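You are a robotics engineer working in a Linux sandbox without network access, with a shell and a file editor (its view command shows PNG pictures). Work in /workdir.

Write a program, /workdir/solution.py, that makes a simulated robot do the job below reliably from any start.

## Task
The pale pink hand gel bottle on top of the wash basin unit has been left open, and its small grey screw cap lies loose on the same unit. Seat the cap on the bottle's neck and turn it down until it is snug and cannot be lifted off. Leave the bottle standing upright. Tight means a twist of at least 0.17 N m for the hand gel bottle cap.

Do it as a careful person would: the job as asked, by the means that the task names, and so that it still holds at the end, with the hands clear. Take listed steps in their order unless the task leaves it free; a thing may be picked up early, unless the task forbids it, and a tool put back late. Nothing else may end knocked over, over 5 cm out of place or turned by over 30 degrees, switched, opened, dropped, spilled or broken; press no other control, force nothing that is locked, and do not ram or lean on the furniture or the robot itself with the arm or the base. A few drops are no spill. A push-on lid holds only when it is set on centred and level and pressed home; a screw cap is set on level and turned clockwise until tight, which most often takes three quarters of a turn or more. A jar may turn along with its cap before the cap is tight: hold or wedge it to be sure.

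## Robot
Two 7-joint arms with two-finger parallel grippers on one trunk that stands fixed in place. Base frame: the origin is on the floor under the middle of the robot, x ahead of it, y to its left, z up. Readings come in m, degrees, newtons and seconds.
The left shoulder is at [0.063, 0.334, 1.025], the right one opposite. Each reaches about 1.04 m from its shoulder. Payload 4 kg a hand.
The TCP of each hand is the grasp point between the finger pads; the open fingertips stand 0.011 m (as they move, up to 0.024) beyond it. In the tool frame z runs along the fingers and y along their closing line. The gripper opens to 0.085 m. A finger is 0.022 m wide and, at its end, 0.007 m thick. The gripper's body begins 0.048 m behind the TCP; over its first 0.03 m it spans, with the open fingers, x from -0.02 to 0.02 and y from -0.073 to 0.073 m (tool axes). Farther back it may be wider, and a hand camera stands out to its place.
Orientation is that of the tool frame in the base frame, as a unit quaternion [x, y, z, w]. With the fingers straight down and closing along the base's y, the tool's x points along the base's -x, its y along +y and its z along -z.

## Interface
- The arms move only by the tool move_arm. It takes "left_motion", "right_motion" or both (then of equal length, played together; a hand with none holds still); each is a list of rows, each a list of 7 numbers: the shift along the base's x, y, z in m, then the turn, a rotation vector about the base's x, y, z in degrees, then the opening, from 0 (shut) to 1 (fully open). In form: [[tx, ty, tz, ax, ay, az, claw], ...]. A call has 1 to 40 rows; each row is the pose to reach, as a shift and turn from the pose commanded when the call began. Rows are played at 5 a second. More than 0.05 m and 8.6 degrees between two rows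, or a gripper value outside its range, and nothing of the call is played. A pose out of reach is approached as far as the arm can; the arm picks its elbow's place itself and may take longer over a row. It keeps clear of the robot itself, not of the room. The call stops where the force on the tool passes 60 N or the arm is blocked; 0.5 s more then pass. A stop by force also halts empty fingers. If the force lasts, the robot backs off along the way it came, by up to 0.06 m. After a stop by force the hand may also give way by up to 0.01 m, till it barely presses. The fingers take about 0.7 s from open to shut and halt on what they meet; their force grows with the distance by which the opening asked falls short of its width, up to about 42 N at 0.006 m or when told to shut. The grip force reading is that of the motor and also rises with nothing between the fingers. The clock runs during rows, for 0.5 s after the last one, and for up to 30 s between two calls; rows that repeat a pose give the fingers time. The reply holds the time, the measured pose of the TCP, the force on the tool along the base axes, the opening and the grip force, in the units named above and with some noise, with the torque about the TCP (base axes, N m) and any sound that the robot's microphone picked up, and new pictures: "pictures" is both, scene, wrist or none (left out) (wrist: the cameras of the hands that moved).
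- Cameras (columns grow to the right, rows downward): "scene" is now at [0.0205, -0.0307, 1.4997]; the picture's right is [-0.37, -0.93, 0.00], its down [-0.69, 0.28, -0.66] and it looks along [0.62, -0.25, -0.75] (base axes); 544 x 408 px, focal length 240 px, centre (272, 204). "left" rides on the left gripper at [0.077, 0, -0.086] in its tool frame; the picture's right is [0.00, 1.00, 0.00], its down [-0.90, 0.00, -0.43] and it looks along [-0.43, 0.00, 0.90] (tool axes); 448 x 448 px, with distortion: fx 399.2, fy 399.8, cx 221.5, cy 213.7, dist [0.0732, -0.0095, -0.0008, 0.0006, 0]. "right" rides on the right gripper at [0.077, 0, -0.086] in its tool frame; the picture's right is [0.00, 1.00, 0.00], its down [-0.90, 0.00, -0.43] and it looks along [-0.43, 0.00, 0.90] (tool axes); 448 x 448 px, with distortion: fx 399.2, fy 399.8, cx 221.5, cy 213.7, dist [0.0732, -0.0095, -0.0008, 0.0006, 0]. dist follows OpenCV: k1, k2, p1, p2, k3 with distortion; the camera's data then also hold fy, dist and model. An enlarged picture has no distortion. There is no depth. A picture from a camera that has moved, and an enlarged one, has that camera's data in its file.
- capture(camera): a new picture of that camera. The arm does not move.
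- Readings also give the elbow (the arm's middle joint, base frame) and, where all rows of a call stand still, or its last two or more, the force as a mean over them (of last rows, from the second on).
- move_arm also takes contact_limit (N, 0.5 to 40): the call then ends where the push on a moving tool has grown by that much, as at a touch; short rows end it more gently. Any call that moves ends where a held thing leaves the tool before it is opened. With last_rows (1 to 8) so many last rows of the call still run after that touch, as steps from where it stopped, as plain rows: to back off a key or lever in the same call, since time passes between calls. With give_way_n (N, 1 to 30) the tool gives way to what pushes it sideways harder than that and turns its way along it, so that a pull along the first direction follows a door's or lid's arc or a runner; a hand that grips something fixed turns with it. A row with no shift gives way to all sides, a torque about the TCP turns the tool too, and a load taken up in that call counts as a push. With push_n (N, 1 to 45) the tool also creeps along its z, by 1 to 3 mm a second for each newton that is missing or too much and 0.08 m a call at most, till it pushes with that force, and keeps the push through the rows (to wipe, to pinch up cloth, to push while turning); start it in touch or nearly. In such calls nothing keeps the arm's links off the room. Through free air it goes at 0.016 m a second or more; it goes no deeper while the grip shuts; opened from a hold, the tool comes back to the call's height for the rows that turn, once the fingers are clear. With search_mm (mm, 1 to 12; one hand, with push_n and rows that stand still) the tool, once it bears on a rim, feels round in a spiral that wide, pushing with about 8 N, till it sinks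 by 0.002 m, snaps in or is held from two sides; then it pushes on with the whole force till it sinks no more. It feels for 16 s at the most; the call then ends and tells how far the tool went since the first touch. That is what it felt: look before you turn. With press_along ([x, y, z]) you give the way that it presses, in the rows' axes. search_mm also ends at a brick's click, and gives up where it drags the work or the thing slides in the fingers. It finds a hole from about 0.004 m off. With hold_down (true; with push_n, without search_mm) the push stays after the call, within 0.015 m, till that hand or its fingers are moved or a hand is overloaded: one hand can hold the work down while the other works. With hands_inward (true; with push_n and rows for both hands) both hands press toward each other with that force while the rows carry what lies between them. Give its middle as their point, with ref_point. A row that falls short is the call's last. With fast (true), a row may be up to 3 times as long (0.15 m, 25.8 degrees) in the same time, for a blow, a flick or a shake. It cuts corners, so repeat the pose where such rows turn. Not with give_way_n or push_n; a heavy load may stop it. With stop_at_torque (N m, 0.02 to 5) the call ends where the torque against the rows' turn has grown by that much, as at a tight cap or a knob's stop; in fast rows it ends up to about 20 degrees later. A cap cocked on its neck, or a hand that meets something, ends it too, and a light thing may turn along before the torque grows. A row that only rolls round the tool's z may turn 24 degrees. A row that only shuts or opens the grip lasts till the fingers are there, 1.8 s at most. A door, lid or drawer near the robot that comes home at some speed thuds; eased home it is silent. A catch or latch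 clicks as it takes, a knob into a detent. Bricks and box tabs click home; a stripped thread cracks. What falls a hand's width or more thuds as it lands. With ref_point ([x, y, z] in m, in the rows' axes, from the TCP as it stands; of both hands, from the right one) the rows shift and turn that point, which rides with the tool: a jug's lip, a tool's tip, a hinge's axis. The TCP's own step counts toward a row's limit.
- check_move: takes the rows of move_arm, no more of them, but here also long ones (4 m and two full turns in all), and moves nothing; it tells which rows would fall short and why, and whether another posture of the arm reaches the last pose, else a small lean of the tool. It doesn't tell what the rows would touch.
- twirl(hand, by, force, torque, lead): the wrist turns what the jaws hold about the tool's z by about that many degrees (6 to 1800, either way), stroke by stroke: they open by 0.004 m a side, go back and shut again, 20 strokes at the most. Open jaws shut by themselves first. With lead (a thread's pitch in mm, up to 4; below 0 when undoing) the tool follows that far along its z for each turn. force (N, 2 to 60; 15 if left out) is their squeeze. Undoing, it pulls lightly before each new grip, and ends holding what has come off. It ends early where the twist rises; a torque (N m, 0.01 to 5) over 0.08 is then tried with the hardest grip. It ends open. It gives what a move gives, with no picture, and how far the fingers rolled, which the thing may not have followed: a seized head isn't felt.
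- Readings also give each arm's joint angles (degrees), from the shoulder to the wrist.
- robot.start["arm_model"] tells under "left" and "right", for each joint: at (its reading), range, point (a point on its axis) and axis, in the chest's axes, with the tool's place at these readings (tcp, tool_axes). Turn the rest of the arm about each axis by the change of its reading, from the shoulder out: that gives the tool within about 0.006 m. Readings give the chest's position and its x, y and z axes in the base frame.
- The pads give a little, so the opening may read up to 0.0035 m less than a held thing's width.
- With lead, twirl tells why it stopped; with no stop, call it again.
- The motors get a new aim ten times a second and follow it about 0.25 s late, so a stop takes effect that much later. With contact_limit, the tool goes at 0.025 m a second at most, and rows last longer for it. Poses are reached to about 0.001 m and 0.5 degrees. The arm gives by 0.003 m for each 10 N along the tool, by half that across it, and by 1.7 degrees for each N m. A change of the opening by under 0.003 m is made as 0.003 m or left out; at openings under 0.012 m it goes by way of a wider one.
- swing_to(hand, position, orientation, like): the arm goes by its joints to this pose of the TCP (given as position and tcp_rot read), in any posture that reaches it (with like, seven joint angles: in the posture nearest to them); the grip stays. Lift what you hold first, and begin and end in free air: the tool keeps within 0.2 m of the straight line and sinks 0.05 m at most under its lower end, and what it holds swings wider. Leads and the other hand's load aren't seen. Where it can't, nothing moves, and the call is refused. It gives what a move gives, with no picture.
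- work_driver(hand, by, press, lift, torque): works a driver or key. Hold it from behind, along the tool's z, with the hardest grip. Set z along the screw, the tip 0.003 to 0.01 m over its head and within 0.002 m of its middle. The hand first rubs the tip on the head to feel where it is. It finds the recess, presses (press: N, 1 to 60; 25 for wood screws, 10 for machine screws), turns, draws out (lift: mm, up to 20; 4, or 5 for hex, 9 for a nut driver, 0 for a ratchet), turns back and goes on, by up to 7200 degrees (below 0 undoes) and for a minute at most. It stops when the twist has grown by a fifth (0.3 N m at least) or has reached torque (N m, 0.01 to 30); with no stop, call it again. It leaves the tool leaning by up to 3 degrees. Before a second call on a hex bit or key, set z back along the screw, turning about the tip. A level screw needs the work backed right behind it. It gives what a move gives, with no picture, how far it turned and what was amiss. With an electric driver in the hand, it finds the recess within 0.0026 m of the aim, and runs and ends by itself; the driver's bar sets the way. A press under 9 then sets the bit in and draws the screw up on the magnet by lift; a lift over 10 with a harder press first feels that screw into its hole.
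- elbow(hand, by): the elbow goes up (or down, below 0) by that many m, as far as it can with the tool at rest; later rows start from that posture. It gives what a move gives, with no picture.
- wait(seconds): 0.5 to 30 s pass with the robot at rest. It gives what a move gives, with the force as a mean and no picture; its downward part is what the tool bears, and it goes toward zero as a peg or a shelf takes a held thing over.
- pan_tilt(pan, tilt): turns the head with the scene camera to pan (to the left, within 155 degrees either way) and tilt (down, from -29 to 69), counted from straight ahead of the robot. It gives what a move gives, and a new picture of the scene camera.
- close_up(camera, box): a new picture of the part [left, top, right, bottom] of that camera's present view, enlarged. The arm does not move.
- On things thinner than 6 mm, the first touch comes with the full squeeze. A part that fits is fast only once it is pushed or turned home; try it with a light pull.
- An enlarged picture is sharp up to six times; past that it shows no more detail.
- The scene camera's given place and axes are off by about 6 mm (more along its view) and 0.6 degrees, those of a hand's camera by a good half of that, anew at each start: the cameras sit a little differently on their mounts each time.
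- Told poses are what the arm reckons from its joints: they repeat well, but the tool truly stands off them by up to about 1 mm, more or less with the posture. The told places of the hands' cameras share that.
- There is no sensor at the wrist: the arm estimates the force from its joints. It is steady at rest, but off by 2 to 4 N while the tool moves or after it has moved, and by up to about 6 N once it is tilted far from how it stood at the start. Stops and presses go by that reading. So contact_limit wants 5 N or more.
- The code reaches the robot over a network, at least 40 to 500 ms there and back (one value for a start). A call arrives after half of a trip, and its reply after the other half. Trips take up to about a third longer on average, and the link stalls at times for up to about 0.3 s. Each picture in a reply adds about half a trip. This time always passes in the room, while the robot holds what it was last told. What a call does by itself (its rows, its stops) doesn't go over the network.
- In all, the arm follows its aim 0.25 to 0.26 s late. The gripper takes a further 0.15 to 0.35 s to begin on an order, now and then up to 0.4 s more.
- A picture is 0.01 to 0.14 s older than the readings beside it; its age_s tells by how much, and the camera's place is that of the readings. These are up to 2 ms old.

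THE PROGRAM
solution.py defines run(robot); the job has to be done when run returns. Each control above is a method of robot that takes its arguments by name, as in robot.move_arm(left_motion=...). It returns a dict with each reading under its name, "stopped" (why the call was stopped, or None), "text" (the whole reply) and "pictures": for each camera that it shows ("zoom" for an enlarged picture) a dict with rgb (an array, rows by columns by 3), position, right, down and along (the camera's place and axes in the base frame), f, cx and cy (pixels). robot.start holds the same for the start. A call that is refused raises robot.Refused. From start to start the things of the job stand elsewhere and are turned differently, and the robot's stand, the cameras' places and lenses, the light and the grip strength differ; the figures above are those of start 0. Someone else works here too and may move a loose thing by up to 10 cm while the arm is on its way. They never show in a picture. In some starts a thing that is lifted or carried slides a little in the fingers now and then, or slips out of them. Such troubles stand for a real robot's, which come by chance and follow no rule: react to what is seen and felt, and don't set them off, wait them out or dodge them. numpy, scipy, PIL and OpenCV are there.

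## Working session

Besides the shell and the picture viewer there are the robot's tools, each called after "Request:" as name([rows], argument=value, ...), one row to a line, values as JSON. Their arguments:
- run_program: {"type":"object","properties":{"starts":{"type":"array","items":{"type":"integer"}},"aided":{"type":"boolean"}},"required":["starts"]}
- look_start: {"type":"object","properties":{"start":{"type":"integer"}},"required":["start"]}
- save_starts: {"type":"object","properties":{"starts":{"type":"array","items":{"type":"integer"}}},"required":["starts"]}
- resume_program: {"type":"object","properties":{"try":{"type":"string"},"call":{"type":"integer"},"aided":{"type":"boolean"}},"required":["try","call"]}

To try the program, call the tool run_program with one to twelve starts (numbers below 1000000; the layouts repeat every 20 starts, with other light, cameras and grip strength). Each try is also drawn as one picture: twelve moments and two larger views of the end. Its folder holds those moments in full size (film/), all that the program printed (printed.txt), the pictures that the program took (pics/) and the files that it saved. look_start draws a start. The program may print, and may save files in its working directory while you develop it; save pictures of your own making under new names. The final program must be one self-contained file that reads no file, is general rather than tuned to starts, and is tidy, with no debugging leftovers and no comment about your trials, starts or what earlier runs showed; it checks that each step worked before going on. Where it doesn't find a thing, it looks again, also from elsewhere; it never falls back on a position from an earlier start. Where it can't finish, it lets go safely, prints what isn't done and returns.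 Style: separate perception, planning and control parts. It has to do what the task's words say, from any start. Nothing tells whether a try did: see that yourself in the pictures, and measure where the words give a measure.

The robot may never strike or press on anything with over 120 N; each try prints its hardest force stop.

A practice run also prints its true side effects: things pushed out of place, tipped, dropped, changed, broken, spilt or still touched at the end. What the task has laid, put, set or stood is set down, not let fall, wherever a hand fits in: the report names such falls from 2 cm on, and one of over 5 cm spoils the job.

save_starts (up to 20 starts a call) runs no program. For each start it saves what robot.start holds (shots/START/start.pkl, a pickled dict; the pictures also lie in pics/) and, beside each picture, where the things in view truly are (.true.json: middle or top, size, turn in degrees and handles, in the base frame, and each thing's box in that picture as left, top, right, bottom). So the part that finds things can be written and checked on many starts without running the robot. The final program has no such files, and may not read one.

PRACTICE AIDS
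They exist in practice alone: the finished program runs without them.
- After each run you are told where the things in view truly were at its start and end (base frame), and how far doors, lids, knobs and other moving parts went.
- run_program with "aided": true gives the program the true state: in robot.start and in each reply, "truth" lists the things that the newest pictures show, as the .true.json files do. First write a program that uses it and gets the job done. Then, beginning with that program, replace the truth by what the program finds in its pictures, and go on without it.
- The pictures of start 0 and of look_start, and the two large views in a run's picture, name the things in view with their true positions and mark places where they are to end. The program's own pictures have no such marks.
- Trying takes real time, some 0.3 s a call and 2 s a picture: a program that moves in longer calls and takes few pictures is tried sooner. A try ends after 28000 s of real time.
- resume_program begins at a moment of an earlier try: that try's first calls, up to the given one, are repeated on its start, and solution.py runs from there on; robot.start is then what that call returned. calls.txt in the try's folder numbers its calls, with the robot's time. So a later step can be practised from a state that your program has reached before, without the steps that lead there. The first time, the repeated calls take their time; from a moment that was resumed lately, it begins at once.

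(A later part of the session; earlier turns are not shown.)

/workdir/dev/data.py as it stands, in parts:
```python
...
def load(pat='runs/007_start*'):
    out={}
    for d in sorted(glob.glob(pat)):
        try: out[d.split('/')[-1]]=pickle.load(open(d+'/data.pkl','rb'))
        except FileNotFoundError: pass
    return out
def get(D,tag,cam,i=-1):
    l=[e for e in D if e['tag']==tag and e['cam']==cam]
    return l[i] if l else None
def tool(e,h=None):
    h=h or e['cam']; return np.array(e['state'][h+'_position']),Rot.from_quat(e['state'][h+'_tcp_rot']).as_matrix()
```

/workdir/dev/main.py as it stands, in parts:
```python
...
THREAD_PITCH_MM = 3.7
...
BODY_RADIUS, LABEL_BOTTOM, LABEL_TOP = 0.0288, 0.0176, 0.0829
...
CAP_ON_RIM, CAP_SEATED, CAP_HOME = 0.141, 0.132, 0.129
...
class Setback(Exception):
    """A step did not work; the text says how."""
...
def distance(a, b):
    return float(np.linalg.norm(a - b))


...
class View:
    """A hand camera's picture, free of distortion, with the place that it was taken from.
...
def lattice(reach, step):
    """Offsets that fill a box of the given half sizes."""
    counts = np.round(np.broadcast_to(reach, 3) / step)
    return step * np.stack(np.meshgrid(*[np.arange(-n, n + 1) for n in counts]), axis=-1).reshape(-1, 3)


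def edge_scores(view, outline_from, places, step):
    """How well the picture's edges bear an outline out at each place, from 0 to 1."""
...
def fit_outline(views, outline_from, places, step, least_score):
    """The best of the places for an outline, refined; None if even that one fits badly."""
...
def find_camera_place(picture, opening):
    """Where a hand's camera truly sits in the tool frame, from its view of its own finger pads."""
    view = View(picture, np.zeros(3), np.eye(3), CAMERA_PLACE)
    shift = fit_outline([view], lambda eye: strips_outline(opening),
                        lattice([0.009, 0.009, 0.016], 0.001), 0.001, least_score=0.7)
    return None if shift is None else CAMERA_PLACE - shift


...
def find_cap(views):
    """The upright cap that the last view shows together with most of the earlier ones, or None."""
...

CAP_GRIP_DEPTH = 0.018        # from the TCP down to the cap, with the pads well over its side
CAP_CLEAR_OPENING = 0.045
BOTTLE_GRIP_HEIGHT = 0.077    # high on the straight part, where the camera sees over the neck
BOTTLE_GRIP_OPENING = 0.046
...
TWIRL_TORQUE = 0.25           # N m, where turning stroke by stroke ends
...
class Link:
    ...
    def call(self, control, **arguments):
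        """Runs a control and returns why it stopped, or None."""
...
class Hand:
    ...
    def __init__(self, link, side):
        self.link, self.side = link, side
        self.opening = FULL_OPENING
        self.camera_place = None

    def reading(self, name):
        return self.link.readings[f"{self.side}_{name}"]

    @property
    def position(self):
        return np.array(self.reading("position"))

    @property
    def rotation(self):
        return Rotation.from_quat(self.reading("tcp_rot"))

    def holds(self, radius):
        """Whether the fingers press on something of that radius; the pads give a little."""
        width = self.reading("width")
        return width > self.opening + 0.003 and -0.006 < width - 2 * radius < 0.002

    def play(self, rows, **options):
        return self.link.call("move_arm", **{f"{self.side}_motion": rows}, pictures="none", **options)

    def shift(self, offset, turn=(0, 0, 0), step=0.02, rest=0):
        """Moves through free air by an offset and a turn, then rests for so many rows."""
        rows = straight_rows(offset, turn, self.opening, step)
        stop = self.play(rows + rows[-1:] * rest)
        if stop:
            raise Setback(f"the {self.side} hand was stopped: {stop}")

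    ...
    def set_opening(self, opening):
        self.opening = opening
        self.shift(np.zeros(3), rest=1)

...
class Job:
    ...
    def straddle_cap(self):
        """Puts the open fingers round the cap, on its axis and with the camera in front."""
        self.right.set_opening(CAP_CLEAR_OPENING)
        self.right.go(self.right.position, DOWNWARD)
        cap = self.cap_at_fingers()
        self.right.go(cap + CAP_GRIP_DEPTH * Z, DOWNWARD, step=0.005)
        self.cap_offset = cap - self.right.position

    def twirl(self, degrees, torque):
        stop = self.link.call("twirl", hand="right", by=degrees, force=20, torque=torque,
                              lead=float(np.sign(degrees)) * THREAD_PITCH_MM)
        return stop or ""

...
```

```bash
cd /workdir && cat dev/main.py | sed -n '421,$p'; cat dev/harness.py
```

```text
        stop = self.play(rows + rows[-1:] * rest)
        if stop:
            raise Setback(f"the {self.side} hand was stopped: {stop}")

    def go(self, position, rotation, step=0.04):
        turn = (rotation * self.rotation.inv()).as_rotvec(degrees=True)
        self.shift(position - self.position, turn, step)
        if distance(position, self.position) > 0.006:
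            raise Setback(f"the {self.side} hand does not reach {np.round(position, 3)}")

    def swing(self, position, rotation, joints):
        stop = self.link.call("swing_to", hand=self.side, position=position,
                              orientation=rotation.as_quat().tolist(), like=joints)
        if stop:
            raise Setback(f"the {self.side} arm was stopped: {stop}")

    def lower_to_touch(self, depth, step=0.002):
        """Goes down gently by depth at the most and tells whether it touched."""
        return self.play(straight_rows(-depth * Z, (0, 0, 0), self.opening, step), contact_limit=6) is not None

    def set_opening(self, opening):
        self.opening = opening
        self.shift(np.zeros(3), rest=1)

    def picture(self):
        return self.link.robot.capture(camera=self.side)["pictures"][self.side]

    def look(self):
        return View(self.picture(), self.position, self.rotation.as_matrix(), self.camera_place)

    def calibrate_camera(self):
        """Finds the camera's place on the hand, against another background if need be."""
        for offset in (np.zeros(3), 0.04 * Z, 0.04 * X):
            self.opening = STRIP_OPENING
            self.shift(offset, rest=1)
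            self.camera_place = find_camera_place(self.picture(), self.reading("width"))
            if self.camera_place is not None:
                return
        raise Setback(f"the {self.side} camera does not show the finger pads")


class Job:
    """The steps of the job, each with its check, and the way back from any of them."""

    def __init__(self, robot):
        self.link = Link(robot)
        self.left, self.right = Hand(self.link, "left"), Hand(self.link, "right")
        self.ready = False
        self.cap_home = None          # where the cap was picked up
        self.cap_offset = None        # from the right TCP to the cap
        self.cap_on_neck = False
        self.bottle = None            # where the bottle was last seen
        self.bottle_home = None       # the left TCP's place when it took the bottle
        self.at_bottle = False        # whether the left hand has to back out from the bottle

    def attempt(self):
        if not self.ready:
            self.get_ready()
        self.pick_cap()
        self.hold_bottle()
        self.bring_bottle_within_reach()
        if self.cap_on_neck:
            self.reach_for_seated_cap()
        else:
            self.seat_cap()
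        self.turn_cap_down()
        self.try_pull()
        self.nip_tight()
        self.withdraw_right()
        self.release_bottle()
        self.inspect()

    def get_ready(self):
        self.right.go(RIGHT_REST, DOWNWARD)
        self.right.calibrate_camera()
        for swing in LEFT_SWINGS:
            self.left.swing(*swing)
        self.left.go(LEFT_REST, FORWARD)
        self.left.calibrate_camera()
        self.ready = True

    def survey(self):
        """Looks from station to station until it has seen both things; gives the cap and the views."""
        views, cap, self.bottle = [], None, None
        self.right.opening = FULL_OPENING
        for station in SURVEY_STATIONS:
            self.right.go(station, DOWNWARD)
            views.append(self.right.look())
            if len(views) < 2:
                continue
            if cap is None:
                cap = find_cap(views)
            if self.bottle is None:
                self.bottle = find_bottle(views[-2:])
            if cap is not None and self.bottle is not None:
                return cap, views
        raise Setback(f"the {'cap' if cap is None else 'bottle'} is nowhere to be seen standing upright")

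    def pick_cap(self):
        """Finds the cap and takes it, unless it sits on the neck already."""
        cap, views = self.survey()
        self.cap_on_neck = is_on_neck(cap, self.bottle)
        self.right.opening = CAP_CLEAR_OPENING
        if self.cap_on_neck:
            self.right.go(beside_neck(self.bottle), DOWNWARD)
            return
        for height in (self.bottle[2] + OVER_BOTTLE - cap[2], 0.068):
            self.right.go(cap + height * Z, DOWNWARD)
            views.append(self.right.look())
            seen = find_cap(views)
            if seen is None or distance(seen, cap) > 0.01:
                raise Setback("the cap is no longer where it was")
            cap = seen
        self.right.go(cap + 0.035 * Z, DOWNWARD, step=0.02)
        if self.right.lower_to_touch(0.035 - CAP_GRIP_DEPTH):
            self.right.shift(0.002 * Z)
        self.right.set_opening(0.0)
        self.check_cap_held("the fingers missed the cap")
        self.cap_home, self.cap_offset = cap, cap - self.right.position
        self.right.shift(0.04 * Z, step=0.01)
        self.right.go(waiting_place(cap), DOWNWARD, step=0.02)
        self.check_cap_held("the cap slipped out")

    def check_cap_held(self, trouble):
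        if not self.right.holds(CAP_RADIUS):
            raise Setback(trouble)

    def hold_bottle(self):
        """Closes in on the bottle with a fresh look at each stage, and grips it."""
        self.left.opening = FULL_OPENING
        self.look_for_bottle()
        self.at_bottle = True
        stage = 0
        for _ in range(8):
            self.left.go(bottle_grip(self.bottle, BOTTLE_STANDOFFS[stage]), FORWARD)
            expected = self.bottle
            self.look_for_bottle()
            stage = stage + 1 if distance(self.bottle, expected) < 0.01 else 0
            if stage == len(BOTTLE_STANDOFFS):
                break
            if stage == 0:
                self.back_out()
        else:
            raise Setback("the bottle does not stay in one place")
        self.left.go(bottle_grip(self.bottle), FORWARD, step=0.015)
        self.look_at_bottle(0.008)
        self.left.go(bottle_grip(self.bottle), FORWARD, step=0.005)
        self.left.set_opening(BOTTLE_GRIP_OPENING)
        self.check_bottle_held()
        self.bottle_home = self.left.position

    def look_for_bottle(self):
        seen = find_bottle_again(self.left.look(), self.bottle)
        if seen is None:
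            raise Setback("the bottle is no longer in the left hand's view")
        self.bottle = seen

    def look_at_bottle(self, reach):
        """Measures the bottle between the left hand's fingers and gives the view."""
        view = self.left.look()
        seen = measure_bottle(view, self.bottle, reach)
        if seen is None:
            raise Setback("the bottle does not stand upright between the fingers")
        self.bottle = seen
        return view

    def check_bottle_held(self):
        if not self.left.holds(BODY_RADIUS):
            raise Setback("the left hand does not hold the bottle")

    def bring_bottle_within_reach(self):
        self.carry_bottle(working_place(self.bottle) - self.bottle)
        self.look_at_bottle(0.01)

    def carry_bottle(self, offset):
        """Carries the bottle by a level offset, just clear of its surface, and stands it down."""
        if np.linalg.norm(offset) < 0.003:
            return
        before = self.left.position
        try:
            self.left.shift(0.003 * Z)
            self.left.shift(offset, step=0.012)
            self.left.lower_to_touch(0.009, step=0.001)
        finally:
            self.bottle = self.bottle + (self.left.position - before) * [1, 1, 0]
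        self.check_bottle_held()

    def cap_at_fingers(self):
        """Measures the cap between the right hand's fingers, where it may have slid."""
        cap = measure_cap(self.right.look(), self.right.position + self.cap_offset, [0.006, 0.003, 0.012])
        if cap is None:
            raise Setback("the cap does not sit level between the fingers")
        self.cap_offset = cap - self.right.position
        return cap

    def cap_over_foot(self):
        """Where the cap is from the bottle's foot: in one view of both, or else by both cameras."""
        view = self.look_at_bottle(0.002)
        cap = measure_cap(view, self.right.position + self.cap_offset, [0.004, 0.004, 0.009])
        if cap is None:
            cap = self.cap_at_fingers()
        return cap - self.bottle

    def seat_cap(self):
        """Lines the cap up over the neck and sets it on, feeling for the neck if it lands on the rim."""
        self.check_cap_held("the cap slipped out")
        self.right.go(beside_neck(self.bottle), DOWNWARD, step=0.02)
        self.right.go(self.bottle + OVER_BOTTLE * Z, DOWNWARD, step=0.02)
        self.check_cap_held("the cap slipped out")
        hover = (CAP_ON_RIM + 0.003) * Z
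        self.right.shift(self.bottle + hover - self.cap_at_fingers(), step=0.005)
        for _ in range(3):
            miss = (self.cap_over_foot() - hover) * [1, 1, 0]
            if np.linalg.norm(miss) < 0.0006:
                break
            self.right.shift(-miss)
        for _ in range(3):
            self.right.lower_to_touch(0.02)
            self.check_cap_held("the cap slipped out")
            if self.cap_over_foot()[2] > CAP_SEATED + 0.003:
                self.right.play([[0.0] * 7] * 5, push_n=8, search_mm=4)
            place = self.cap_over_foot()
            if place[2] < CAP_SEATED + 0.003 and np.linalg.norm(place[:2]) < 0.004:
                self.cap_on_neck = True
                return
            self.right.shift((hover[2] - place[2]) * Z)
            self.right.shift(-place * [1, 1, 0])
        raise Setback("the cap does not go onto the neck")

    def reach_for_seated_cap(self):
        self.right.go(beside_neck(self.bottle), DOWNWARD)
        self.right.go(self.bottle + OVER_BOTTLE * Z, DOWNWARD, step=0.02)
        self.cap_offset = self.bottle + CAP_SEATED * Z - self.right.position

    def straddle_cap(self):
        """Puts the open fingers round the cap, on its axis and with the camera in front."""
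        self.right.set_opening(CAP_CLEAR_OPENING)
        self.right.go(self.right.position, DOWNWARD)
        cap = self.cap_at_fingers()
        self.right.go(cap + CAP_GRIP_DEPTH * Z, DOWNWARD, step=0.005)
        self.cap_offset = cap - self.right.position

    def twirl(self, degrees, torque):
        stop = self.link.call("twirl", hand="right", by=degrees, force=20, torque=torque,
                              lead=float(np.sign(degrees)) * THREAD_PITCH_MM)
        return stop or ""

    def turn_cap_down(self):
        """Turns clockwise until the twist rises; a cap that binds too high is undone again."""
        self.straddle_cap()
        for _ in range(3):
            stop = self.twirl(540, TWIRL_TORQUE)
            self.straddle_cap()
            if "twist" in stop:
                break
        else:
            raise Setback("the cap turns without getting tight")
        if self.cap_over_foot()[2] > CAP_HOME + 0.002:
            self.twirl(-360, 2 * FINAL_TORQUE)
            raise Setback("the cap bound before it was home")

    def try_pull(self):
        self.right.set_opening(0.0)
        self.check_cap_held("the fingers missed the cap")
        before = self.cap_over_foot()[2]
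        self.right.shift(0.003 * Z, rest=2)
        after = self.cap_over_foot()[2]
        self.right.shift(-0.003 * Z, rest=2)
        if after - before > 0.0015:
            raise Setback("the cap can be lifted off")

    def twist(self):
        """The torque between cap and bottle, as the mean of what the two wrists feel."""
        return (self.right.reading("ft_torque")[2] - self.left.reading("ft_torque")[2]) / 2

    def nip_tight(self):
        slack = self.twist()
        for _ in range(12):
            self.right.shift(np.zeros(3), turn=-1.5 * Z, rest=2)
            if self.twist() - slack >= FINAL_TORQUE:
                return
        raise Setback("the cap does not take the full twist")

    def withdraw_right(self):
        """Takes the right hand up and aside; it keeps the cap only if that is off the neck."""
        if self.cap_on_neck or not self.right.holds(CAP_RADIUS):
            self.right.set_opening(CAP_CLEAR_OPENING)
        if self.bottle is not None:
            self.right.shift(max(self.bottle[2] + OVER_BOTTLE - self.right.position[2], 0) * Z, step=0.01)
            self.right.go(beside_neck(working_place(self.bottle)), DOWNWARD, step=0.03)

    def release_bottle(self):
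        """Stands the bottle where it was found and takes the left hand away."""
        if self.left.holds(BODY_RADIUS):
            self.carry_bottle((self.bottle_home - self.left.position) * [1, 1, 0])
        self.left.set_opening(FULL_OPENING)
        if self.at_bottle:
            self.back_out()

    def back_out(self):
        room = self.bottle[0] - self.left.position[0]
        self.left.shift(-np.clip(BOTTLE_STANDOFFS[0] - room, 0, BOTTLE_STANDOFFS[0]) * X)

    def inspect(self):
        view = self.left.look()
        bottle = measure_bottle(view, self.bottle, 0.01)
        if bottle is None or measure_cap(view, bottle + CAP_HOME * Z, 0.002) is None:
            raise Setback("the bottle is not seen upright with its cap on")
        self.rest_left()

    def rest_left(self):
        if self.at_bottle:
            self.left.go(LEFT_REST, FORWARD)
            self.at_bottle = False

    def put_cap_back(self):
        if self.right.holds(CAP_RADIUS):
            self.right.go(self.cap_home + OVER_BOTTLE * Z, DOWNWARD, step=0.02)
            self.right.go(self.cap_home + 0.04 * Z, DOWNWARD, step=0.02)
            self.right.lower_to_touch(0.04)
            self.right.shift(0.001 * Z)
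            self.withdraw_right()

    def let_go(self):
        """Sets down whatever is held and takes both hands clear, as far as each part of that works."""
        for step in (self.withdraw_right, self.release_bottle, self.rest_left, self.put_cap_back):
            try:
                step()
            except Setback as setback:
                print(f"While letting go: {setback}.")


def run(robot):
    job = Job(robot)
    for _ in range(4):
        try:
            job.attempt()
        except Setback as setback:
            print(f"Setback: {setback}.")
            job.let_go()
        else:
            print("Done: the cap is tight on the upright bottle.")
            return
    print("Not done: the cap is not known to be tight on the bottle.")


# ---- development harness ----
import pickle, sys, time
_run, _fit = run, fit_outline
def run(robot):
    LOG=open('log.txt','w'); DATA=[]; S={}; last={}
    def who():
        f=sys._getframe(2); names=[]
        while f:
            if isinstance(f.f_locals.get('self'),Job): names.append(f.f_code.co_name)
            f=f.f_back
        return '/'.join(n for n in names[::-1] if n!='attempt')
    class Spy:
        start=robot.start; Refused=robot.Refused; n=0
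        def __getattr__(self,name):
            def call(**kw):
                r=getattr(robot,name)(**kw); Spy.n+=1; tag=who()
                for t in r.get('truth') or []:
                    if 'hand gel' in t['name']: S['cap' if 'cap' in t['name'] else 'bottle']=t
                if 'right_position' in r:
                    last.update({k:v for k,v in r.items() if k.startswith(('left_','right_'))})
                    h='left' if 'left_motion' in kw or kw.get('hand')=='left' else 'right'
                    ex=[l for l in r['text'].split('\n') if not l.startswith(('t:','left_','right_','chest','head','stopped')) and 'joints allow' not in l]
                    tr=' '.join(f"{k[0]}{v['centre']}y{v['yaw']:.0f}t{v['tilt']}" for k,v in S.items())
                    print(f"{Spy.n} t{r['t']:.0f} {tag} {name[:5]} {h[0]}{r[h+'_position']} F{r[h+'_contact_force']} T{r['right_ft_torque'][2]},{r['left_ft_torque'][2]} w{r[h+'_width']} g{r[h+'_gripper_force']} {tr}",(r['stopped'] or '')[:70],ex or '',file=LOG)
                for cam,p in r['pictures'].items(): DATA.append(dict(n=Spy.n,tag=tag,cam=cam,pic=p,truth=dict(S),state=dict(last)))
                return r
            return call
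    def fit(views,outline_from,places,step,least_score):
        p=_fit(views,outline_from,places,step,0); s=np.mean([edge_scores(v,outline_from,p[None],1e-4)[0] for v in views])
        print(f"   fit {sys._getframe(1).f_code.co_name} {np.round(p,4).tolist()} {s:.2f}{'' if s>=least_score else ' REJECTED'}",file=LOG)
        return p if s>=least_score else None
    globals()['fit_outline']=fit
    try: _run(Spy())
    finally:
        LOG.close(); pickle.dump(DATA,open('data.pkl','wb'))
```

```bash
cd /workdir && ls runs | tail -8; ls runs/008_start1; cat runs/008_start1/printed.txt; cut -c1-260 runs/008_start1/log.txt | sed -n 20,75p
```

```text
007_start20
007_start21
007_start22
007_start28
007_start39
008_start1
008_start12
008_start17
calls.txt
data.pkl
film
film.png
log.txt
pics
printed.txt
solution.py
Setback: the cap does not take the full twist.
While letting go: the right hand does not reach [ 0.547 -0.108  1.005].
While letting go: the left hand was stopped: stopped in row 2 (left hand): the arm was blocked (hand on the other arm); the commanded pose is now the measured one.
Setback: the right hand does not reach [ 0.47 -0.07  1.12].
Setback: the right hand does not reach [ 0.47 -0.07  1.12].
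Setback: the right hand does not reach [ 0.47 -0.07  1.12].
Not done: the cap is not known to be tight on the bottle.
23 t37 hold_bottle move_ l[0.5369, 0.0539, 0.9047] F[-0.1, 0.0, 0.8] T-0.1,-0.04 w0.0853 g0.1 b[0.669, 0.052, 0.894]y152t0 c[0.52, -0.134, 0.882]y179t0  
   fit find_bottle_again [0.6685, 0.0527, 0.828] 0.64
25 t39 hold_bottle move_ l[0.6133, 0.052, 0.9065] F[0.3, -2.2, 1.4] T-0.11,0.13 w0.0853 g0.0 b[0.669, 0.052, 0.894]y152t0 c[0.52, -0.134, 0.882]y179t0  
   fit find_bottle_again [0.6686, 0.0522, 0.8289] 0.65
27 t41 hold_bottle move_ l[0.6687, 0.052, 0.9053] F[1.4, -1.0, 1.3] T-0.09,0.09 w0.0853 g0.0 b[0.669, 0.052, 0.894]y152t0 c[0.52, -0.134, 0.882]y179t0  
   fit measure_bottle [0.6686, 0.0519, 0.8281] 0.49
29 t42 hold_bottle move_ l[0.6685, 0.052, 0.9052] F[1.6, -1.2, 1.3] T-0.09,0.11 w0.0853 g0.1 b[0.669, 0.052, 0.894]y152t0 c[0.52, -0.134, 0.882]y179t0  
30 t44 hold_bottle move_ l[0.6681, 0.0521, 0.9053] F[1.2, -1.2, 1.1] T-0.1,0.11 w0.0542 g42.8 b[0.669, 0.052, 0.895]y152t0 c[0.52, -0.134, 0.882]y179t0  
31 t45 bring_bottle_within_reach/carry_bottle move_ l[0.668, 0.052, 0.9076] F[2.3, -1.5, -0.6] T-0.09,0.04 w0.0542 g42.6 b[0.669, 0.052, 0.897]y152t0 c[0.52, -0.134, 0.882]y179t0  
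32 t47 bring_bottle_within_reach/carry_bottle move_ l[0.5772, 0.0527, 0.9084] F[0.7, -2.7, -1.1] T-0.11,0.17 w0.0542 g43.5 b[0.578, 0.052, 0.898]y152t0 c[0.52, -0.134, 0.882]y179t0  
33 t49 bring_bottle_within_reach/carry_bottle move_ l[0.5771, 0.0526, 0.9053] F[1.5, -3.0, 1.6] T-0.1,0.4 w0.0542 g42.4 b[0.578, 0.052, 0.895]y152t0 c[0.52, -0.134, 0.882]y179t0 stopped in row 6 (left hand): the force on the tool changed by as much 
   fit measure_bottle [0.5783, 0.0526, 0.8276] 0.51
35 t51 seat_cap move_ r[0.5481, -0.108, 1.0044] F[-0.3, -0.2, -0.6] T0.05,0.42 w0.0304 g45.2 b[0.578, 0.052, 0.895]y152t0 c[0.551, -0.108, 0.98]y180t0  
36 t54 seat_cap move_ r[0.5786, 0.0529, 1.0042] F[-2.3, -0.5, 0.4] T0.0,0.37 w0.0304 g44.4 b[0.578, 0.052, 0.895]y152t0 c[0.581, 0.052, 0.979]y179t0  
   fit measure_cap [0.5812, 0.0527, 0.9807] 0.73
38 t55 seat_cap move_ r[0.5756, 0.0528, 0.9966] F[-1.2, -1.3, 0.2] T0.09,0.41 w0.0304 g44.5 b[0.578, 0.052, 0.895]y152t0 c[0.578, 0.052, 0.972]y179t0  
   fit measure_bottle [0.5779, 0.0527, 0.8278] 0.53
   fit measure_cap [0.5823, 0.0532, 0.9701] 0.63
40 t56 seat_cap move_ r[0.5706, 0.0526, 0.9956] F[0.2, -0.2, -0.4] T0.05,0.38 w0.0304 g45.2 b[0.578, 0.052, 0.895]y152t0 c[0.573, 0.052, 0.971]y179t0  
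   fit measure_bottle [0.5779, 0.0527, 0.8278] 0.53
   fit measure_cap [0.5731, 0.0527, 0.9706] 0.69
42 t58 seat_cap move_ r[0.5757, 0.0529, 0.9959] F[-0.9, 0.5, -0.1] T0.08,0.38 w0.0304 g44.9 b[0.578, 0.052, 0.895]y152t0 c[0.578, 0.053, 0.971]y179t0  
   fit measure_bottle [0.5783, 0.0526, 0.8275] 0.53
   fit measure_cap [0.5783, 0.053, 0.9706] 0.71
44 t60 seat_cap move_ r[0.5755, 0.0532, 0.9843] F[-0.9, 1.0, 0.8] T0.09,0.29 w0.0304 g44.2 b[0.578, 0.053, 0.895]y152t0 c[0.578, 0.053, 0.96]y179t0 stopped in row 10 (right hand): the force on the tool changed by as mu 
   fit measure_bottle [0.5781, 0.0527, 0.8275] 0.44
   fit measure_cap [0.5778, 0.0528, 0.9592] 0.71
   fit measure_bottle [0.5781, 0.0529, 0.8276] 0.44
   fit measure_cap [0.5778, 0.0528, 0.9592] 0.72
47 t63 turn_cap_down/straddle_cap move_ r[0.5755, 0.0532, 0.9843] F[-0.8, 1.2, 0.2] T0.1,0.31 w0.0453 g0.1 b[0.578, 0.052, 0.895]y152t0 c[0.578, 0.052, 0.96]y180t0  
48 t63 turn_cap_down/straddle_cap move_ r[0.5753, 0.0532, 0.9843] F[-0.3, 0.1, -0.2] T0.03,0.3 w0.0453 g0.1 b[0.578, 0.052, 0.895]y152t0 c[0.578, 0.052, 0.96]y179t0  
   fit measure_cap [0.5782, 0.0531, 0.9608] 0.76
50 t65 turn_cap_down/straddle_cap move_ r[0.5789, 0.0521, 0.9786] F[-1.3, 0.8, 0.6] T0.03,0.3 w0.0453 g0.0 b[0.578, 0.052, 0.895]y152t0 c[0.578, 0.052, 0.96]y180t0  
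51 t85 turn_cap_down/twirl twirl r[0.5793, 0.0524, 0.9765] F[0.2, 0.0, -0.3] T0.05,0.06 w0.0453 g0.1 b[0.578, 0.052, 0.895]y152t0 c[0.578, 0.052, 0.957]y-89t0 the twist at the wrist rose to the torque asked for ['fingers rolled: 263.0', 'strokes: 3']
52 t86 turn_cap_down/straddle_cap move_ r[0.5793, 0.0524, 0.9766] F[0.2, -0.1, -0.5] T0.04,0.05 w0.0453 g0.2 b[0.578, 0.052, 0.895]y152t0 c[0.578, 0.052, 0.957]y-89t0  
53 t90 turn_cap_down/straddle_cap move_ r[0.5794, 0.0524, 0.9767] F[-1.8, 0.1, 0.3] T0.02,0.09 w0.0453 g0.0 b[0.578, 0.052, 0.895]y152t0 c[0.578, 0.052, 0.957]y-89t0  ['right hand out of reach, approached as far as the arm can: row 18 (row 18: the arm would me
   fit measure_cap [0.5792, 0.0525, 0.9582] 0.71
55 t91 turn_cap_down/straddle_cap move_ r[0.5793, 0.0524, 0.9768] F[-1.7, 0.0, 0.2] T0.03,0.05 w0.0453 g0.1 b[0.578, 0.052, 0.895]y152t0 c[0.578, 0.052, 0.957]y-89t0  ['right hand out of reach, approached as far as the arm can: row 1 (row 1: the arm would meet
   fit measure_bottle [0.5779, 0.0527, 0.8279] 0.42
   fit measure_cap [0.5777, 0.0523, 0.9562] 0.75
57 t93 try_pull move_ r[0.5791, 0.0528, 0.977] F[-2.3, 1.3, 1.1] T0.04,0.03 w0.0304 g44.7 b[0.578, 0.052, 0.895]y152t0 c[0.578, 0.052, 0.957]y-89t0  
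   fit measure_bottle [0.5783, 0.0526, 0.8275] 0.42
   fit measure_cap [0.5787, 0.0519, 0.956] 0.65
59 t95 try_pull move_ r[0.5794, 0.0528, 0.9776] F[-1.0, 1.3, -3.9] T0.0,0.12 w0.0304 g44.8 b[0.578, 0.052, 0.895]y152t0 c[0.578, 0.052, 0.957]y-89t0  
   fit measure_bottle [0.5785, 0.0524, 0.828] 0.43
   fit measure_cap [0.5787, 0.0519, 0.9567] 0.65
61 t96 try_pull move_ r[0.5796, 0.0531, 0.9768] F[-1.3, 0.8, 0.5] T0.04,0.21 w0.0304 g44.6 b[0.578, 0.052, 0.895]y152t0 c[0.578, 0.052, 0.957]y-89t0  
62 t98 nip_tight move_ r[0.5796, 0.0527, 0.9768] F[-1.8, 1.5, -0.5] T0.1,0.12 w0.0304 g44.9 b[0.578, 0.052, 0.895]y152t0 c[0.578, 0.052, 0.957]y-89t0  
63 t99 nip_tight move_ r[0.5796, 0.0527, 0.9768] F[-1.5, 1.4, -0.5] T0.09,0.14 w0.0304 g44.9 b[0.578, 0.052, 0.895]y152t0 c[0.578, 0.052, 0.957]y-89t0  
64 t100 nip_tight move_ r[0.5796, 0.0528, 0.9768] F[-1.5, 1.5, -0.6] T0.1,0.09 w0.0304 g45.3 b[0.578, 0.052, 0.895]y152t0 c[0.578, 0.052, 0.957]y-89t0  
65 t101 nip_tight move_ r[0.5796, 0.0528, 0.9768] F[-1.4, 1.4, -0.5] T0.1,0.16 w0.0304 g44.5 b[0.578, 0.052, 0.895]y152t0 c[0.578, 0.052, 0.957]y-89t0  
66 t102 nip_tight move_ r[0.5796, 0.0528, 0.9768] F[-1.6, 1.5, -0.5] T0.08,0.18 w0.0304 g44.9 b[0.578, 0.052, 0.895]y152t0 c[0.578, 0.052, 0.957]y-89t0  
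67 t104 nip_tight move_ r[0.5796, 0.0528, 0.9768] F[-1.4, 1.6, -0.4] T0.1,0.13 w0.0304 g45.1 b[0.578, 0.052, 0.895]y152t0 c[0.578, 0.052, 0.957]y-89t0  
68 t105 nip_tight move_ r[0.5796, 0.0528, 0.9768] F[-1.3, 1.6, -0.5] T0.1,0.14 w0.0304 g44.8 b[0.578, 0.052, 0.895]y152t0 c[0.578, 0.052, 0.957]y-89t0  
69 t106 nip_tight move_ r[0.5796, 0.0528, 0.9768] F[-1.4, 1.6, -0.4] T0.08,0.14 w0.0304 g44.4 b[0.578, 0.052, 0.895]y152t0 c[0.578, 0.052, 0.957]y-89t0  
70 t107 nip_tight move_ r[0.5796, 0.0528, 0.9768] F[-1.6, 1.5, -0.4] T0.09,0.13 w0.0304 g44.4 b[0.578, 0.052, 0.895]y152t0 c[0.578, 0.052, 0.957]y-89t0  
```

```bash
cd /workdir && cat dev/kin.py; sed -n 1,200p dev/e6.py | tail -70
```

```text
import numpy as np, pickle
from scipy.spatial.transform import Rotation as Rot
from scipy.optimize import least_squares
CH=np.array([0,0,1.0248])
def fk(m,q):
    R=np.eye(3); t=np.zeros(3); pts=[]
    for a,p,ax,qq in zip(m['at'],m['point'],m['axis'],q):
        p=np.array(p); pts.append(R@p+t+CH)
        r=Rot.from_rotvec(np.array(ax)/np.linalg.norm(ax)*np.radians(qq-a)).as_matrix()
        t=t+R@(p-r@p); R=R@r
    return R@np.array(m['tcp'])+t+CH, R@np.array(m['tool_axes']).T, np.array(pts)
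def ik(m,p,R,q0,w=1e-5):
    lo,hi=np.array(m['range']).T
    def f(q):
        P,RR,_=fk(m,q); return np.r_[P-p,0.3*Rot.from_matrix(RR@R.T).as_rotvec(),w*(q-q0)]
    s=least_squares(f,np.clip(q0,lo+1,hi-1),bounds=(lo,hi)); return s.x,np.linalg.norm(s.fun[:6])
    try:
        log('start',robot.start)
        r=a.go('right',[0.40,-0.30,1.18],down(),pictures='wrist'); log('aside',r)
        r=a.do('swing_to',hand='left',position=[0.36,0.10,1.18],orientation=down().as_quat().tolist(),like=[36,9,0,72,0,99,143]); log('ready',r,'left')
        r=a.do('swing_to',hand='left',position=[0.50,0.0,1.10],orientation=side(-22,15).as_quat().tolist(),like=[55,13,9,132,-30,-42,16]); log('swing',r,'left')
        r=a.go('left',[0.37,0.08,0.96],side(4,4),pictures='both'); log('park',r,'left')
        r=a.go('right',[0.47,-0.07,1.12],down(),pictures='wrist'); log('survey',r)
        r=a.go('right',[0.53,0.02,1.08],down(),pictures='wrist'); log('survey2',r)
        for attempt in range(3):
            c=C(); r=a.go('right',[c[0],c[1],1.0],down(),0.6,pictures='wrist'); log('above',r)
            c=C(); r=a.go('right',[c[0],c[1],c[2]+0.065],down(),pictures='wrist'); log('near',r)
            if np.linalg.norm(C()-c)>0.003: 
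                a.go('right',[c[0],c[1],1.0],down()); continue
            r=a.go('right',[c[0],c[1],c[2]+0.035],down(),0.045/0.085); 
            r=a.go('right',[c[0],c[1],c[2]+0.005],down(),step=0.003,contact_limit=6); log('touch',r)
            r=rel('right',[0,0,0.002,0,0,0],0.045/0.085)
            r=rel('right',[0]*6,0.0,2,pictures='wrist'); log('grip',r)
            for z in (0.87,0.89):
                r=a.go('right',[c[0],c[1],z],down(),step=0.02); log('lift',r)
            r=a.go('right',[c[0],c[1]-0.18,0.90],down(),step=0.02,pictures='wrist'); log('wait',r)
            if r['right_width']>0.02: break
            a.go('right',[c[0],c[1]-0.1,1.0],down(),1.0,pictures='wrist'); log('lost',a.last)
            if S['cap']['tilt']>10: return
        R=side(0,4)
        for k in range(3):
            b=B(); r=a.go('left',[b[0]-0.13,b[1],0.91],R,pictures='wrist'); log('pre',r,'left')
            b=B(); r=a.go('left',[b[0]-0.055,b[1],0.90],R,pictures='wrist'); log('pre2',r,'left')
            if np.linalg.norm(B()-b)<0.003: break
        b=B(); r=a.go('left',[b[0],b[1],0.90],R,step=0.015,pictures='wrist'); log('around',r,'left')
        r=rel('left',[0]*6,0.046/0.085,2,pictures='wrist'); log('hold',r,'left')
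        dz=0.284; xw=min(b[0],0.06+np.sqrt(0.705**2-dz**2-(b[1]+0.33)**2))
        if xw<b[0]-0.003:
            r=rel('left',[0,0,0.003,0,0,0],a.claw['left']); log('raise',r,'left')
            r=rel('left',[xw-b[0],0,0,0,0,0],a.claw['left'],n=int((b[0]-xw)/0.015)+1); log('slide',r,'left')
            r=rel('left',[0,0,-0.0035,0,0,0],a.claw['left'],2); log('set',r,'left')
        if r['right_width']<0.02: return
        off=C()-r['right_position']; w=B()
        r=a.go('right',[xw-0.03,w[1]-0.15,1.0],down(),step=0.02); log('up',r)
        r=a.go('right',np.r_[w[:2]+np.random.default_rng(int(r['t']*10)).uniform(-0.003,0.003,2),0.976]-off,down(),step=0.02,pictures='wrist'); log('high',r)
        keep('high',robot.capture(camera='left'))
        if r['right_width']<0.02: return
        off=C()-r['right_position']
        r=a.go('right',np.r_[w[:2],0.972]-off,down(),step=0.01,pictures='wrist'); log('hover',r)
        keep('hover',robot.capture(camera='left'))
        r=rel('right',[0,0,-0.018,0,0,0],0,9,contact_limit=6); log('down',r)
        keep('down',robot.capture(camera='left'))
        if S['cap']['centre'][2]>0.963:
            r=rel('right',[0]*6,0,5,push_n=8,search_mm=4); log('search',r)
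            keep('seated',robot.capture(camera='left'))
        r=a.do('twirl',hand='right',by=720,lead=3.7,force=20,torque=0.25); log('twirl',r)
        keep('tight',robot.capture(camera='left'))
        r=rel('right',[0]*6,0,3); log('regrip',r); t0=r['right_ft_torque'][2]
        for k in range(8):
            r=a.do('move_arm',right_motion=[[0,0,0,0,0,-1.5,0]]*3,pictures='none'); log('nip',r)
            if r['right_ft_torque'][2]-t0>0.4: break
        r=a.do('move_arm',right_motion=[[0,0,0,0,0,2.0,0]]*3,pictures='none'); log('ease',r)
        r=a.do('move_arm',right_motion=[[0,0,0.003,0,0,0,0]]*3,pictures='none'); log('pull',r)
        r=a.do('move_arm',right_motion=[[0,0,-0.003,0,0,0,0]]*3,pictures='none'); log('unpull',r)
        r=rel('right',[0]*6,0.6,1)
        r=rel('right',[0,0,0.015,0,0,0],0.6,2); log('up',r)
        r=rel('right',[-0.03,-0.17,0.02,0,0,0],0.6,6); log('away',r)
        keep('free',robot.capture(camera='left'))
        if xw<b[0]-0.003:
            r=rel('left',[0,0,0.003,0,0,0],a.claw['left']); log('raise',r,'left')
            r=rel('left',[b[0]-xw,0,0,0,0,0],a.claw['left'],n=int((b[0]-xw)/0.015)+1); log('slide',r,'left')
            r=rel('left',[0,0,-0.003,0,0,0],a.claw['left'],2); log('set',r,'left')
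        r=rel('left',[0]*6,1.0,1)
        r=a.go('left',[b[0]-0.12,b[1],0.91],R,1.0,step=0.02,pictures='wrist'); log('end',r,'left')
    finally:
        LOG.close(); pickle.dump(DATA,open('data.pkl','wb'))
```

```bash
cd /workdir && cat dev/data.py; cat dev/t13.py; python - <<'E'
import pickle
D=pickle.load(open('runs/008_start1/data.pkl','rb'))
for e in D: print(e['n'],e['tag'],e['cam'],e['state']['right_position'])
E
```

```text
import pickle,glob,numpy as np
from scipy.spatial.transform import Rotation as Rot
def load(pat='runs/007_start*'):
    out={}
    for d in sorted(glob.glob(pat)):
        try: out[d.split('/')[-1]]=pickle.load(open(d+'/data.pkl','rb'))
        except FileNotFoundError: pass
    return out
def get(D,tag,cam,i=-1):
    l=[e for e in D if e['tag']==tag and e['cam']==cam]
    return l[i] if l else None
def tool(e,h=None):
    h=h or e['cam']; return np.array(e['state'][h+'_position']),Rot.from_quat(e['state'][h+'_tcp_rot']).as_matrix()
import sys,time; sys.path.insert(0,'dev')
from data import *; import main as m, lib, per
np.set_printoptions(suppress=True,precision=1,linewidth=250)
print(abs(m.CAMERA_AXES-per.CAMERA_AXES).max(),(m.sideways(-22,15)*lib.side(-22,15).inv()).magnitude())
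for k,D in load('runs/00[67]_start*').items():
    t=time.time(); e=get(D,'near','right',0); cp=m.find_camera_place(e['pic'],e['state']['right_width'])
    E=[get(D,tag,'right',0) for tag in('survey','survey2','above','near')]; V=[m.View(e['pic'],*tool(e),cp) for e in E]
    c=np.array(e['truth']['cap']['centre']); b=np.array(e['truth']['bottle']['centre']); b[2]=.828
    print(k,*[None if p is None else (p-c)*1000 for p in(m.find_cap(V[:i]) for i in(2,3,4))],(m.find_bottle(V[:2])-b)*1000,round(time.time()-t,1))
3 get_ready right [0.4, -0.2998, 1.1804]
8 get_ready left [0.4, -0.2998, 1.1803]
10 pick_cap/survey right [0.4703, -0.0708, 1.12]
12 pick_cap/survey right [0.5302, 0.0205, 1.0794]
14 pick_cap right [0.5168, 0.0456, 1.0083]
16 pick_cap right [0.5183, 0.0461, 0.9093]
22 hold_bottle/look_for_bottle left [0.5169, -0.1342, 0.9064]
24 hold_bottle/look_for_bottle left [0.5174, -0.1341, 0.906]
26 hold_bottle/look_for_bottle left [0.5175, -0.1341, 0.9062]
28 hold_bottle/look_at_bottle left [0.5174, -0.1342, 0.9061]
34 bring_bottle_within_reach/look_at_bottle left [0.5174, -0.1342, 0.906]
37 seat_cap/cap_at_fingers right [0.5786, 0.0529, 1.0042]
39 seat_cap/cap_over_foot/look_at_bottle left [0.5756, 0.0528, 0.9966]
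41 seat_cap/cap_over_foot/look_at_bottle left [0.5706, 0.0526, 0.9956]
43 seat_cap/cap_over_foot/look_at_bottle left [0.5757, 0.0529, 0.9959]
45 seat_cap/cap_over_foot/look_at_bottle left [0.5755, 0.0532, 0.9843]
46 seat_cap/cap_over_foot/look_at_bottle left [0.5755, 0.0532, 0.9843]
49 turn_cap_down/straddle_cap/cap_at_fingers right [0.5753, 0.0532, 0.9843]
54 turn_cap_down/straddle_cap/cap_at_fingers right [0.5794, 0.0524, 0.9767]
56 turn_cap_down/cap_over_foot/look_at_bottle left [0.5793, 0.0524, 0.9768]
58 try_pull/cap_over_foot/look_at_bottle left [0.5791, 0.0528, 0.977]
60 try_pull/cap_over_foot/look_at_bottle left [0.5794, 0.0528, 0.9776]
```

```bash
cd /workdir && cat dev/dm.py; ls runs/008_start1/pics | head -50
```

```text
import sys,pickle,cv2,numpy as np
# dm.py out cols H tag:cam,tag:cam dirs...
out,cols,H=sys.argv[1],int(sys.argv[2]),int(sys.argv[3]); want=[w.split(':') for w in sys.argv[4].split(',')]; ims=[]
for d in sys.argv[5:]:
    D=pickle.load(open(d+'/data.pkl','rb'))
    for tag,cam in want:
        for e in [e for e in D if e['tag']==tag and e['cam']==cam][-1:]:
            im=e['pic']['rgb'][:,:,::-1]; im=cv2.resize(im,(im.shape[1]*H//im.shape[0],H),interpolation=cv2.INTER_AREA)
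            cv2.putText(im,d.split('/')[-1]+' '+tag,(3,H-5),0,0.4,(0,0,255),1); ims.append(im)
W=max(i.shape[1] for i in ims); ims=[np.pad(i,((0,0),(0,W-i.shape[1]),(0,0))) for i in ims]
while len(ims)%cols: ims.append(np.zeros_like(ims[0]))
cv2.imwrite(out,np.vstack([np.hstack(ims[i:i+cols]) for i in range(0,len(ims),cols)]))
000_left.json
000_left.png
000_right.json
000_right.png
000_scene.json
000_scene.png
003_right.json
003_right.png
009_left.json
009_left.png
012_right.json
012_right.png
014_right.json
014_right.png
017_right.json
017_right.png
019_right.json
019_right.png
027_left.json
027_left.png
029_left.json
029_left.png
031_left.json
031_left.png
034_left.json
034_left.png
041_left.json
041_left.png
045_right.json
045_right.png
047_left.json
047_left.png
049_left.json
049_left.png
051_left.json
051_left.png
054_left.json
054_left.png
055_left.json
055_left.png
058_right.json
058_right.png
065_right.json
065_right.png
067_left.json
067_left.png
069_left.json
069_left.png
071_left.json
071_left.png
```

```bash
cd /workdir && cat > dev/t14.py <<'E'
import sys,time; sys.path.insert(0,'dev')
from data import *; import main as m
np.set_printoptions(suppress=True,precision=1,linewidth=250)
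for k,D in load('runs/00[67]_start*').items():
    t=time.time(); e=get(D,'near','right',0); cp=m.find_camera_place(e['pic'],e['state']['right_width'])
    E=[get(D,tag,'right',0) for tag in('survey','survey2','above','near')]; V=[m.View(e['pic'],*tool(e),cp) for e in E]
    c=np.array(e['truth']['cap']['centre']); p=m.find_cap(V)
    t=time.time(); q=m.fit_outline([V[-1]],m.cap_outline,p+m.lattice([.005,.005,.009],.0006),.0006,0); s=m.edge_scores(V[-1],m.cap_outline,q[None],1e-4)[0]
    print(k,(p-c)*1000,(q-c)*1000,round(s,2),round(time.time()-t,1))
E
python dev/t14.py; python - <<'E'
import cv2,numpy as np
ims=[cv2.imread(f'/workdir/runs/008_start1/pics/{n}.png') for n in('019_right','031_left','047_left','065_right')]
cv2.imwrite('/tmp/a.png',np.vstack([np.hstack(ims[:2]),np.hstack(ims[2:])]))
E
```

```text
006_start1 [-1.4  0.2  4.8] [-1.7  0.   5.1] 0.59 0.1
006_start10 [ 0.2 -0.7 -0. ] [-2.  -0.7  3.9] 0.65 0.1
006_start11 [-1.   0.1  2.2] [-1.5 -0.5  3.2] 0.59 0.1
006_start19 [ 0.4 -1.1  2.5] [ 1.  -1.1  2.3] 0.56 0.1
006_start2 [ 1.  -0.8 -1.8] [-2.4 -0.9  4.7] 0.61 0.1
006_start3 [-0.1 -0.3  0.9] [-0.6 -0.5  1.9] 0.63 0.1
006_start4 [-0.7 -0.1  1.7] [-1.7 -0.3  3.8] 0.63 0.1
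006_start5 [ 0.8 -0.1 -0.8] [-0.6 -0.4  2.8] 0.57 0.1
006_start6 [-0.4  0.6  1.3] [-1.3  0.1  3.2] 0.55 0.1
006_start7 [-0.7  0.1  1.9] [-3.4  0.1  6.4] 0.59 0.1
006_start8 [-1.9 -0.4  2.4] [-4.  -0.6  5.2] 0.58 0.1
006_start9 [-0.1  0.   2.7] [-0.1  0.3  3.3] 0.6 0.1
007_start12 [-0.1 -1.4  0.2] [-2.5 -1.4  5. ] 0.61 0.1
007_start13 [ 0.6 -0.4  3.3] [0.5 0.1 4.3] 0.57 0.1
007_start14 [1.7 0.5 0.3] [-0.2  0.1  4.2] 0.59 0.1
007_start15 [0.4 0.4 2.3] [ 0.4 -0.1  2.9] 0.61 0.1
007_start16 [ 0.7 -0.5 -0.7] [-0.6 -0.8  1.7] 0.59 0.1
007_start17 [ 1.9  0.1 -2. ] [-0.5 -0.5  3.1] 0.63 0.1
007_start18 [ 0.5 -1.1 -0.4] [-2.1 -0.9  4.2] 0.59 0.1
007_start20 [-0.8  0.9  1.3] [-2.   0.6  3.9] 0.59 0.1
007_start21 [ 0.8  0.2 -0.2] [-1.6  0.2  4.3] 0.59 0.1
007_start22 [ 0.5 -1.1 -0.4] [-2.  -0.9  3.8] 0.62 0.1
007_start28 [-0.7  0.2  0.3] [-1.4  0.2  2.5] 0.61 0.1
007_start39 [-1.   1.   2.6] [-2.5  0.2  4.8] 0.6 0.1
```

View /tmp/a.png

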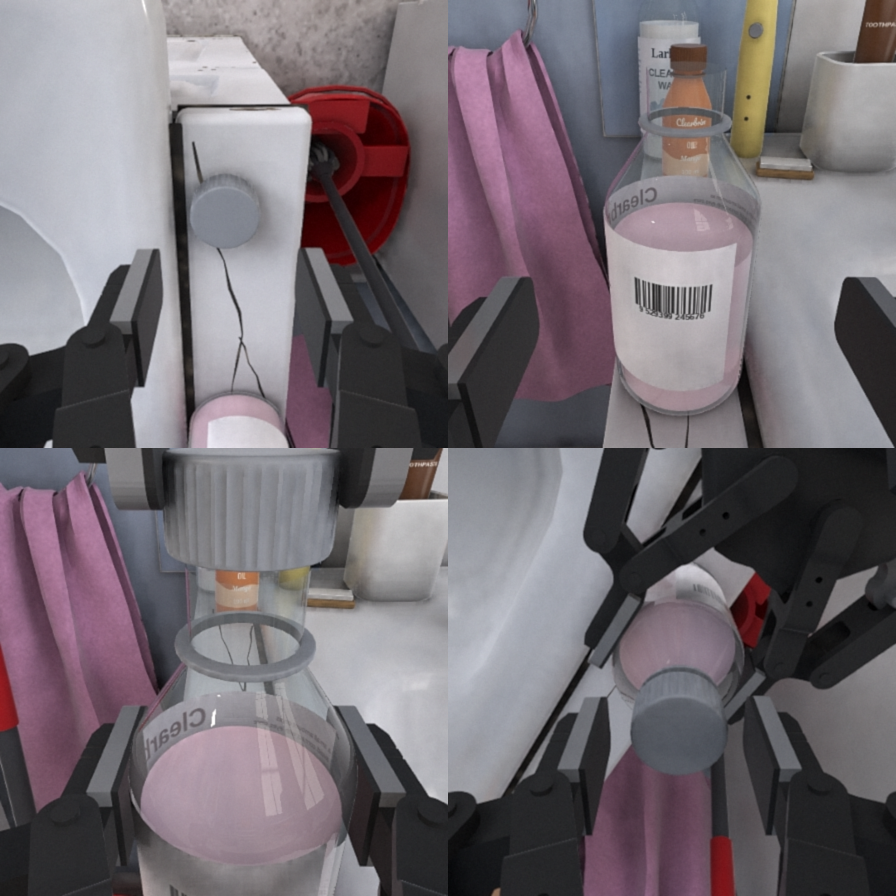

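```bash
cd /workdir && python - <<'E'
import re
p='dev/main.py'; s=open(p).read()
def rep(a,b):
    global s
    assert s.count(a)==1,(s.count(a),a); s=s.replace(a,b)
rep("CAP_GRIP_DEPTH = 0.018 ","CAP_GRIP_DEPTH = 0.016 ")
rep("BOTTLE_GRIP_HEIGHT = 0.077 ","BOTTLE_GRIP_HEIGHT = 0.080 ")
rep('''        turn = (rotation * self.rotation.inv()).as_rotvec(degrees=True)
        self.shift(position - self.position, turn, step)
        if distance(position, self.position) > 0.006:
            raise Setback(f"the {self.side} hand does not reach {np.round(position, 3)}")
''','''        self.shift(position - self.position, self.turn_to(rotation), step)
        if distance(position, self.position) > 0.006 or np.linalg.norm(self.turn_to(rotation)) > 3:
            raise Setback(f"the {self.side} hand does not reach {np.round(position, 3)}")
''')
rep('''    def holds(self, radius):''','''    @property
    def wrist_roll(self):
        return self.reading("joint angles")[-1]

    def turn_to(self, rotation):
        return (rotation * self.rotation.inv()).as_rotvec(degrees=True)

    def holds(self, radius):''')
rep('''        stop = self.link.call("twirl", hand="right", by=degrees, force=20, torque=torque,
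                              lead=float(np.sign(degrees)) * THREAD_PITCH_MM)
        return stop or ""
''','''        """Turns the cap stroke by stroke, unwinds the open hand and tells whether the twist rose."""
        roll = self.right.wrist_roll
        stop = self.link.call("twirl", hand="right", by=degrees, force=20, torque=torque,
                              lead=float(np.sign(degrees)) * THREAD_PITCH_MM)
        self.right.set_opening(CAP_CLEAR_OPENING)
        self.right.shift(np.zeros(3), turn=(roll - self.right.wrist_roll) * Z)
        return "twist" in (stop or "")
''')
rep('''            stop = self.twirl(540, TWIRL_TORQUE)
            self.straddle_cap()
            if "twist" in stop:
                break
''','''            resisted = self.twirl(540, TWIRL_TORQUE)
            self.straddle_cap()
            if resisted:
                break
''')
rep('''        """Stands the bottle where it was found and takes the left hand away."""
        if self.left.holds(BODY_RADIUS):
''','''        """Stands the bottle where it was found, if the right hand is out of the way, and backs out."""
        if self.left.holds(BODY_RADIUS) and distance(self.right.position[:2], self.bottle[:2]) > 0.1:
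''')
rep("hover = (CAP_ON_RIM + 0.003) * Z","hover = (CAP_ON_RIM + 0.0025) * Z")
open(p,'w').write(s)
p='dev/harness.py'; s=open(p).read()
rep('''w{r[h+'_width']} g{r[h+'_gripper_force']} {tr}"''','''w{r[h+'_width']} j7={r[h+'_joint angles'][6]:.0f} {tr}"''')
open(p,'w').write(s)
E
cat dev/main.py dev/harness.py > solution.py; python -c "import solution"
```

```text
(no output)
```

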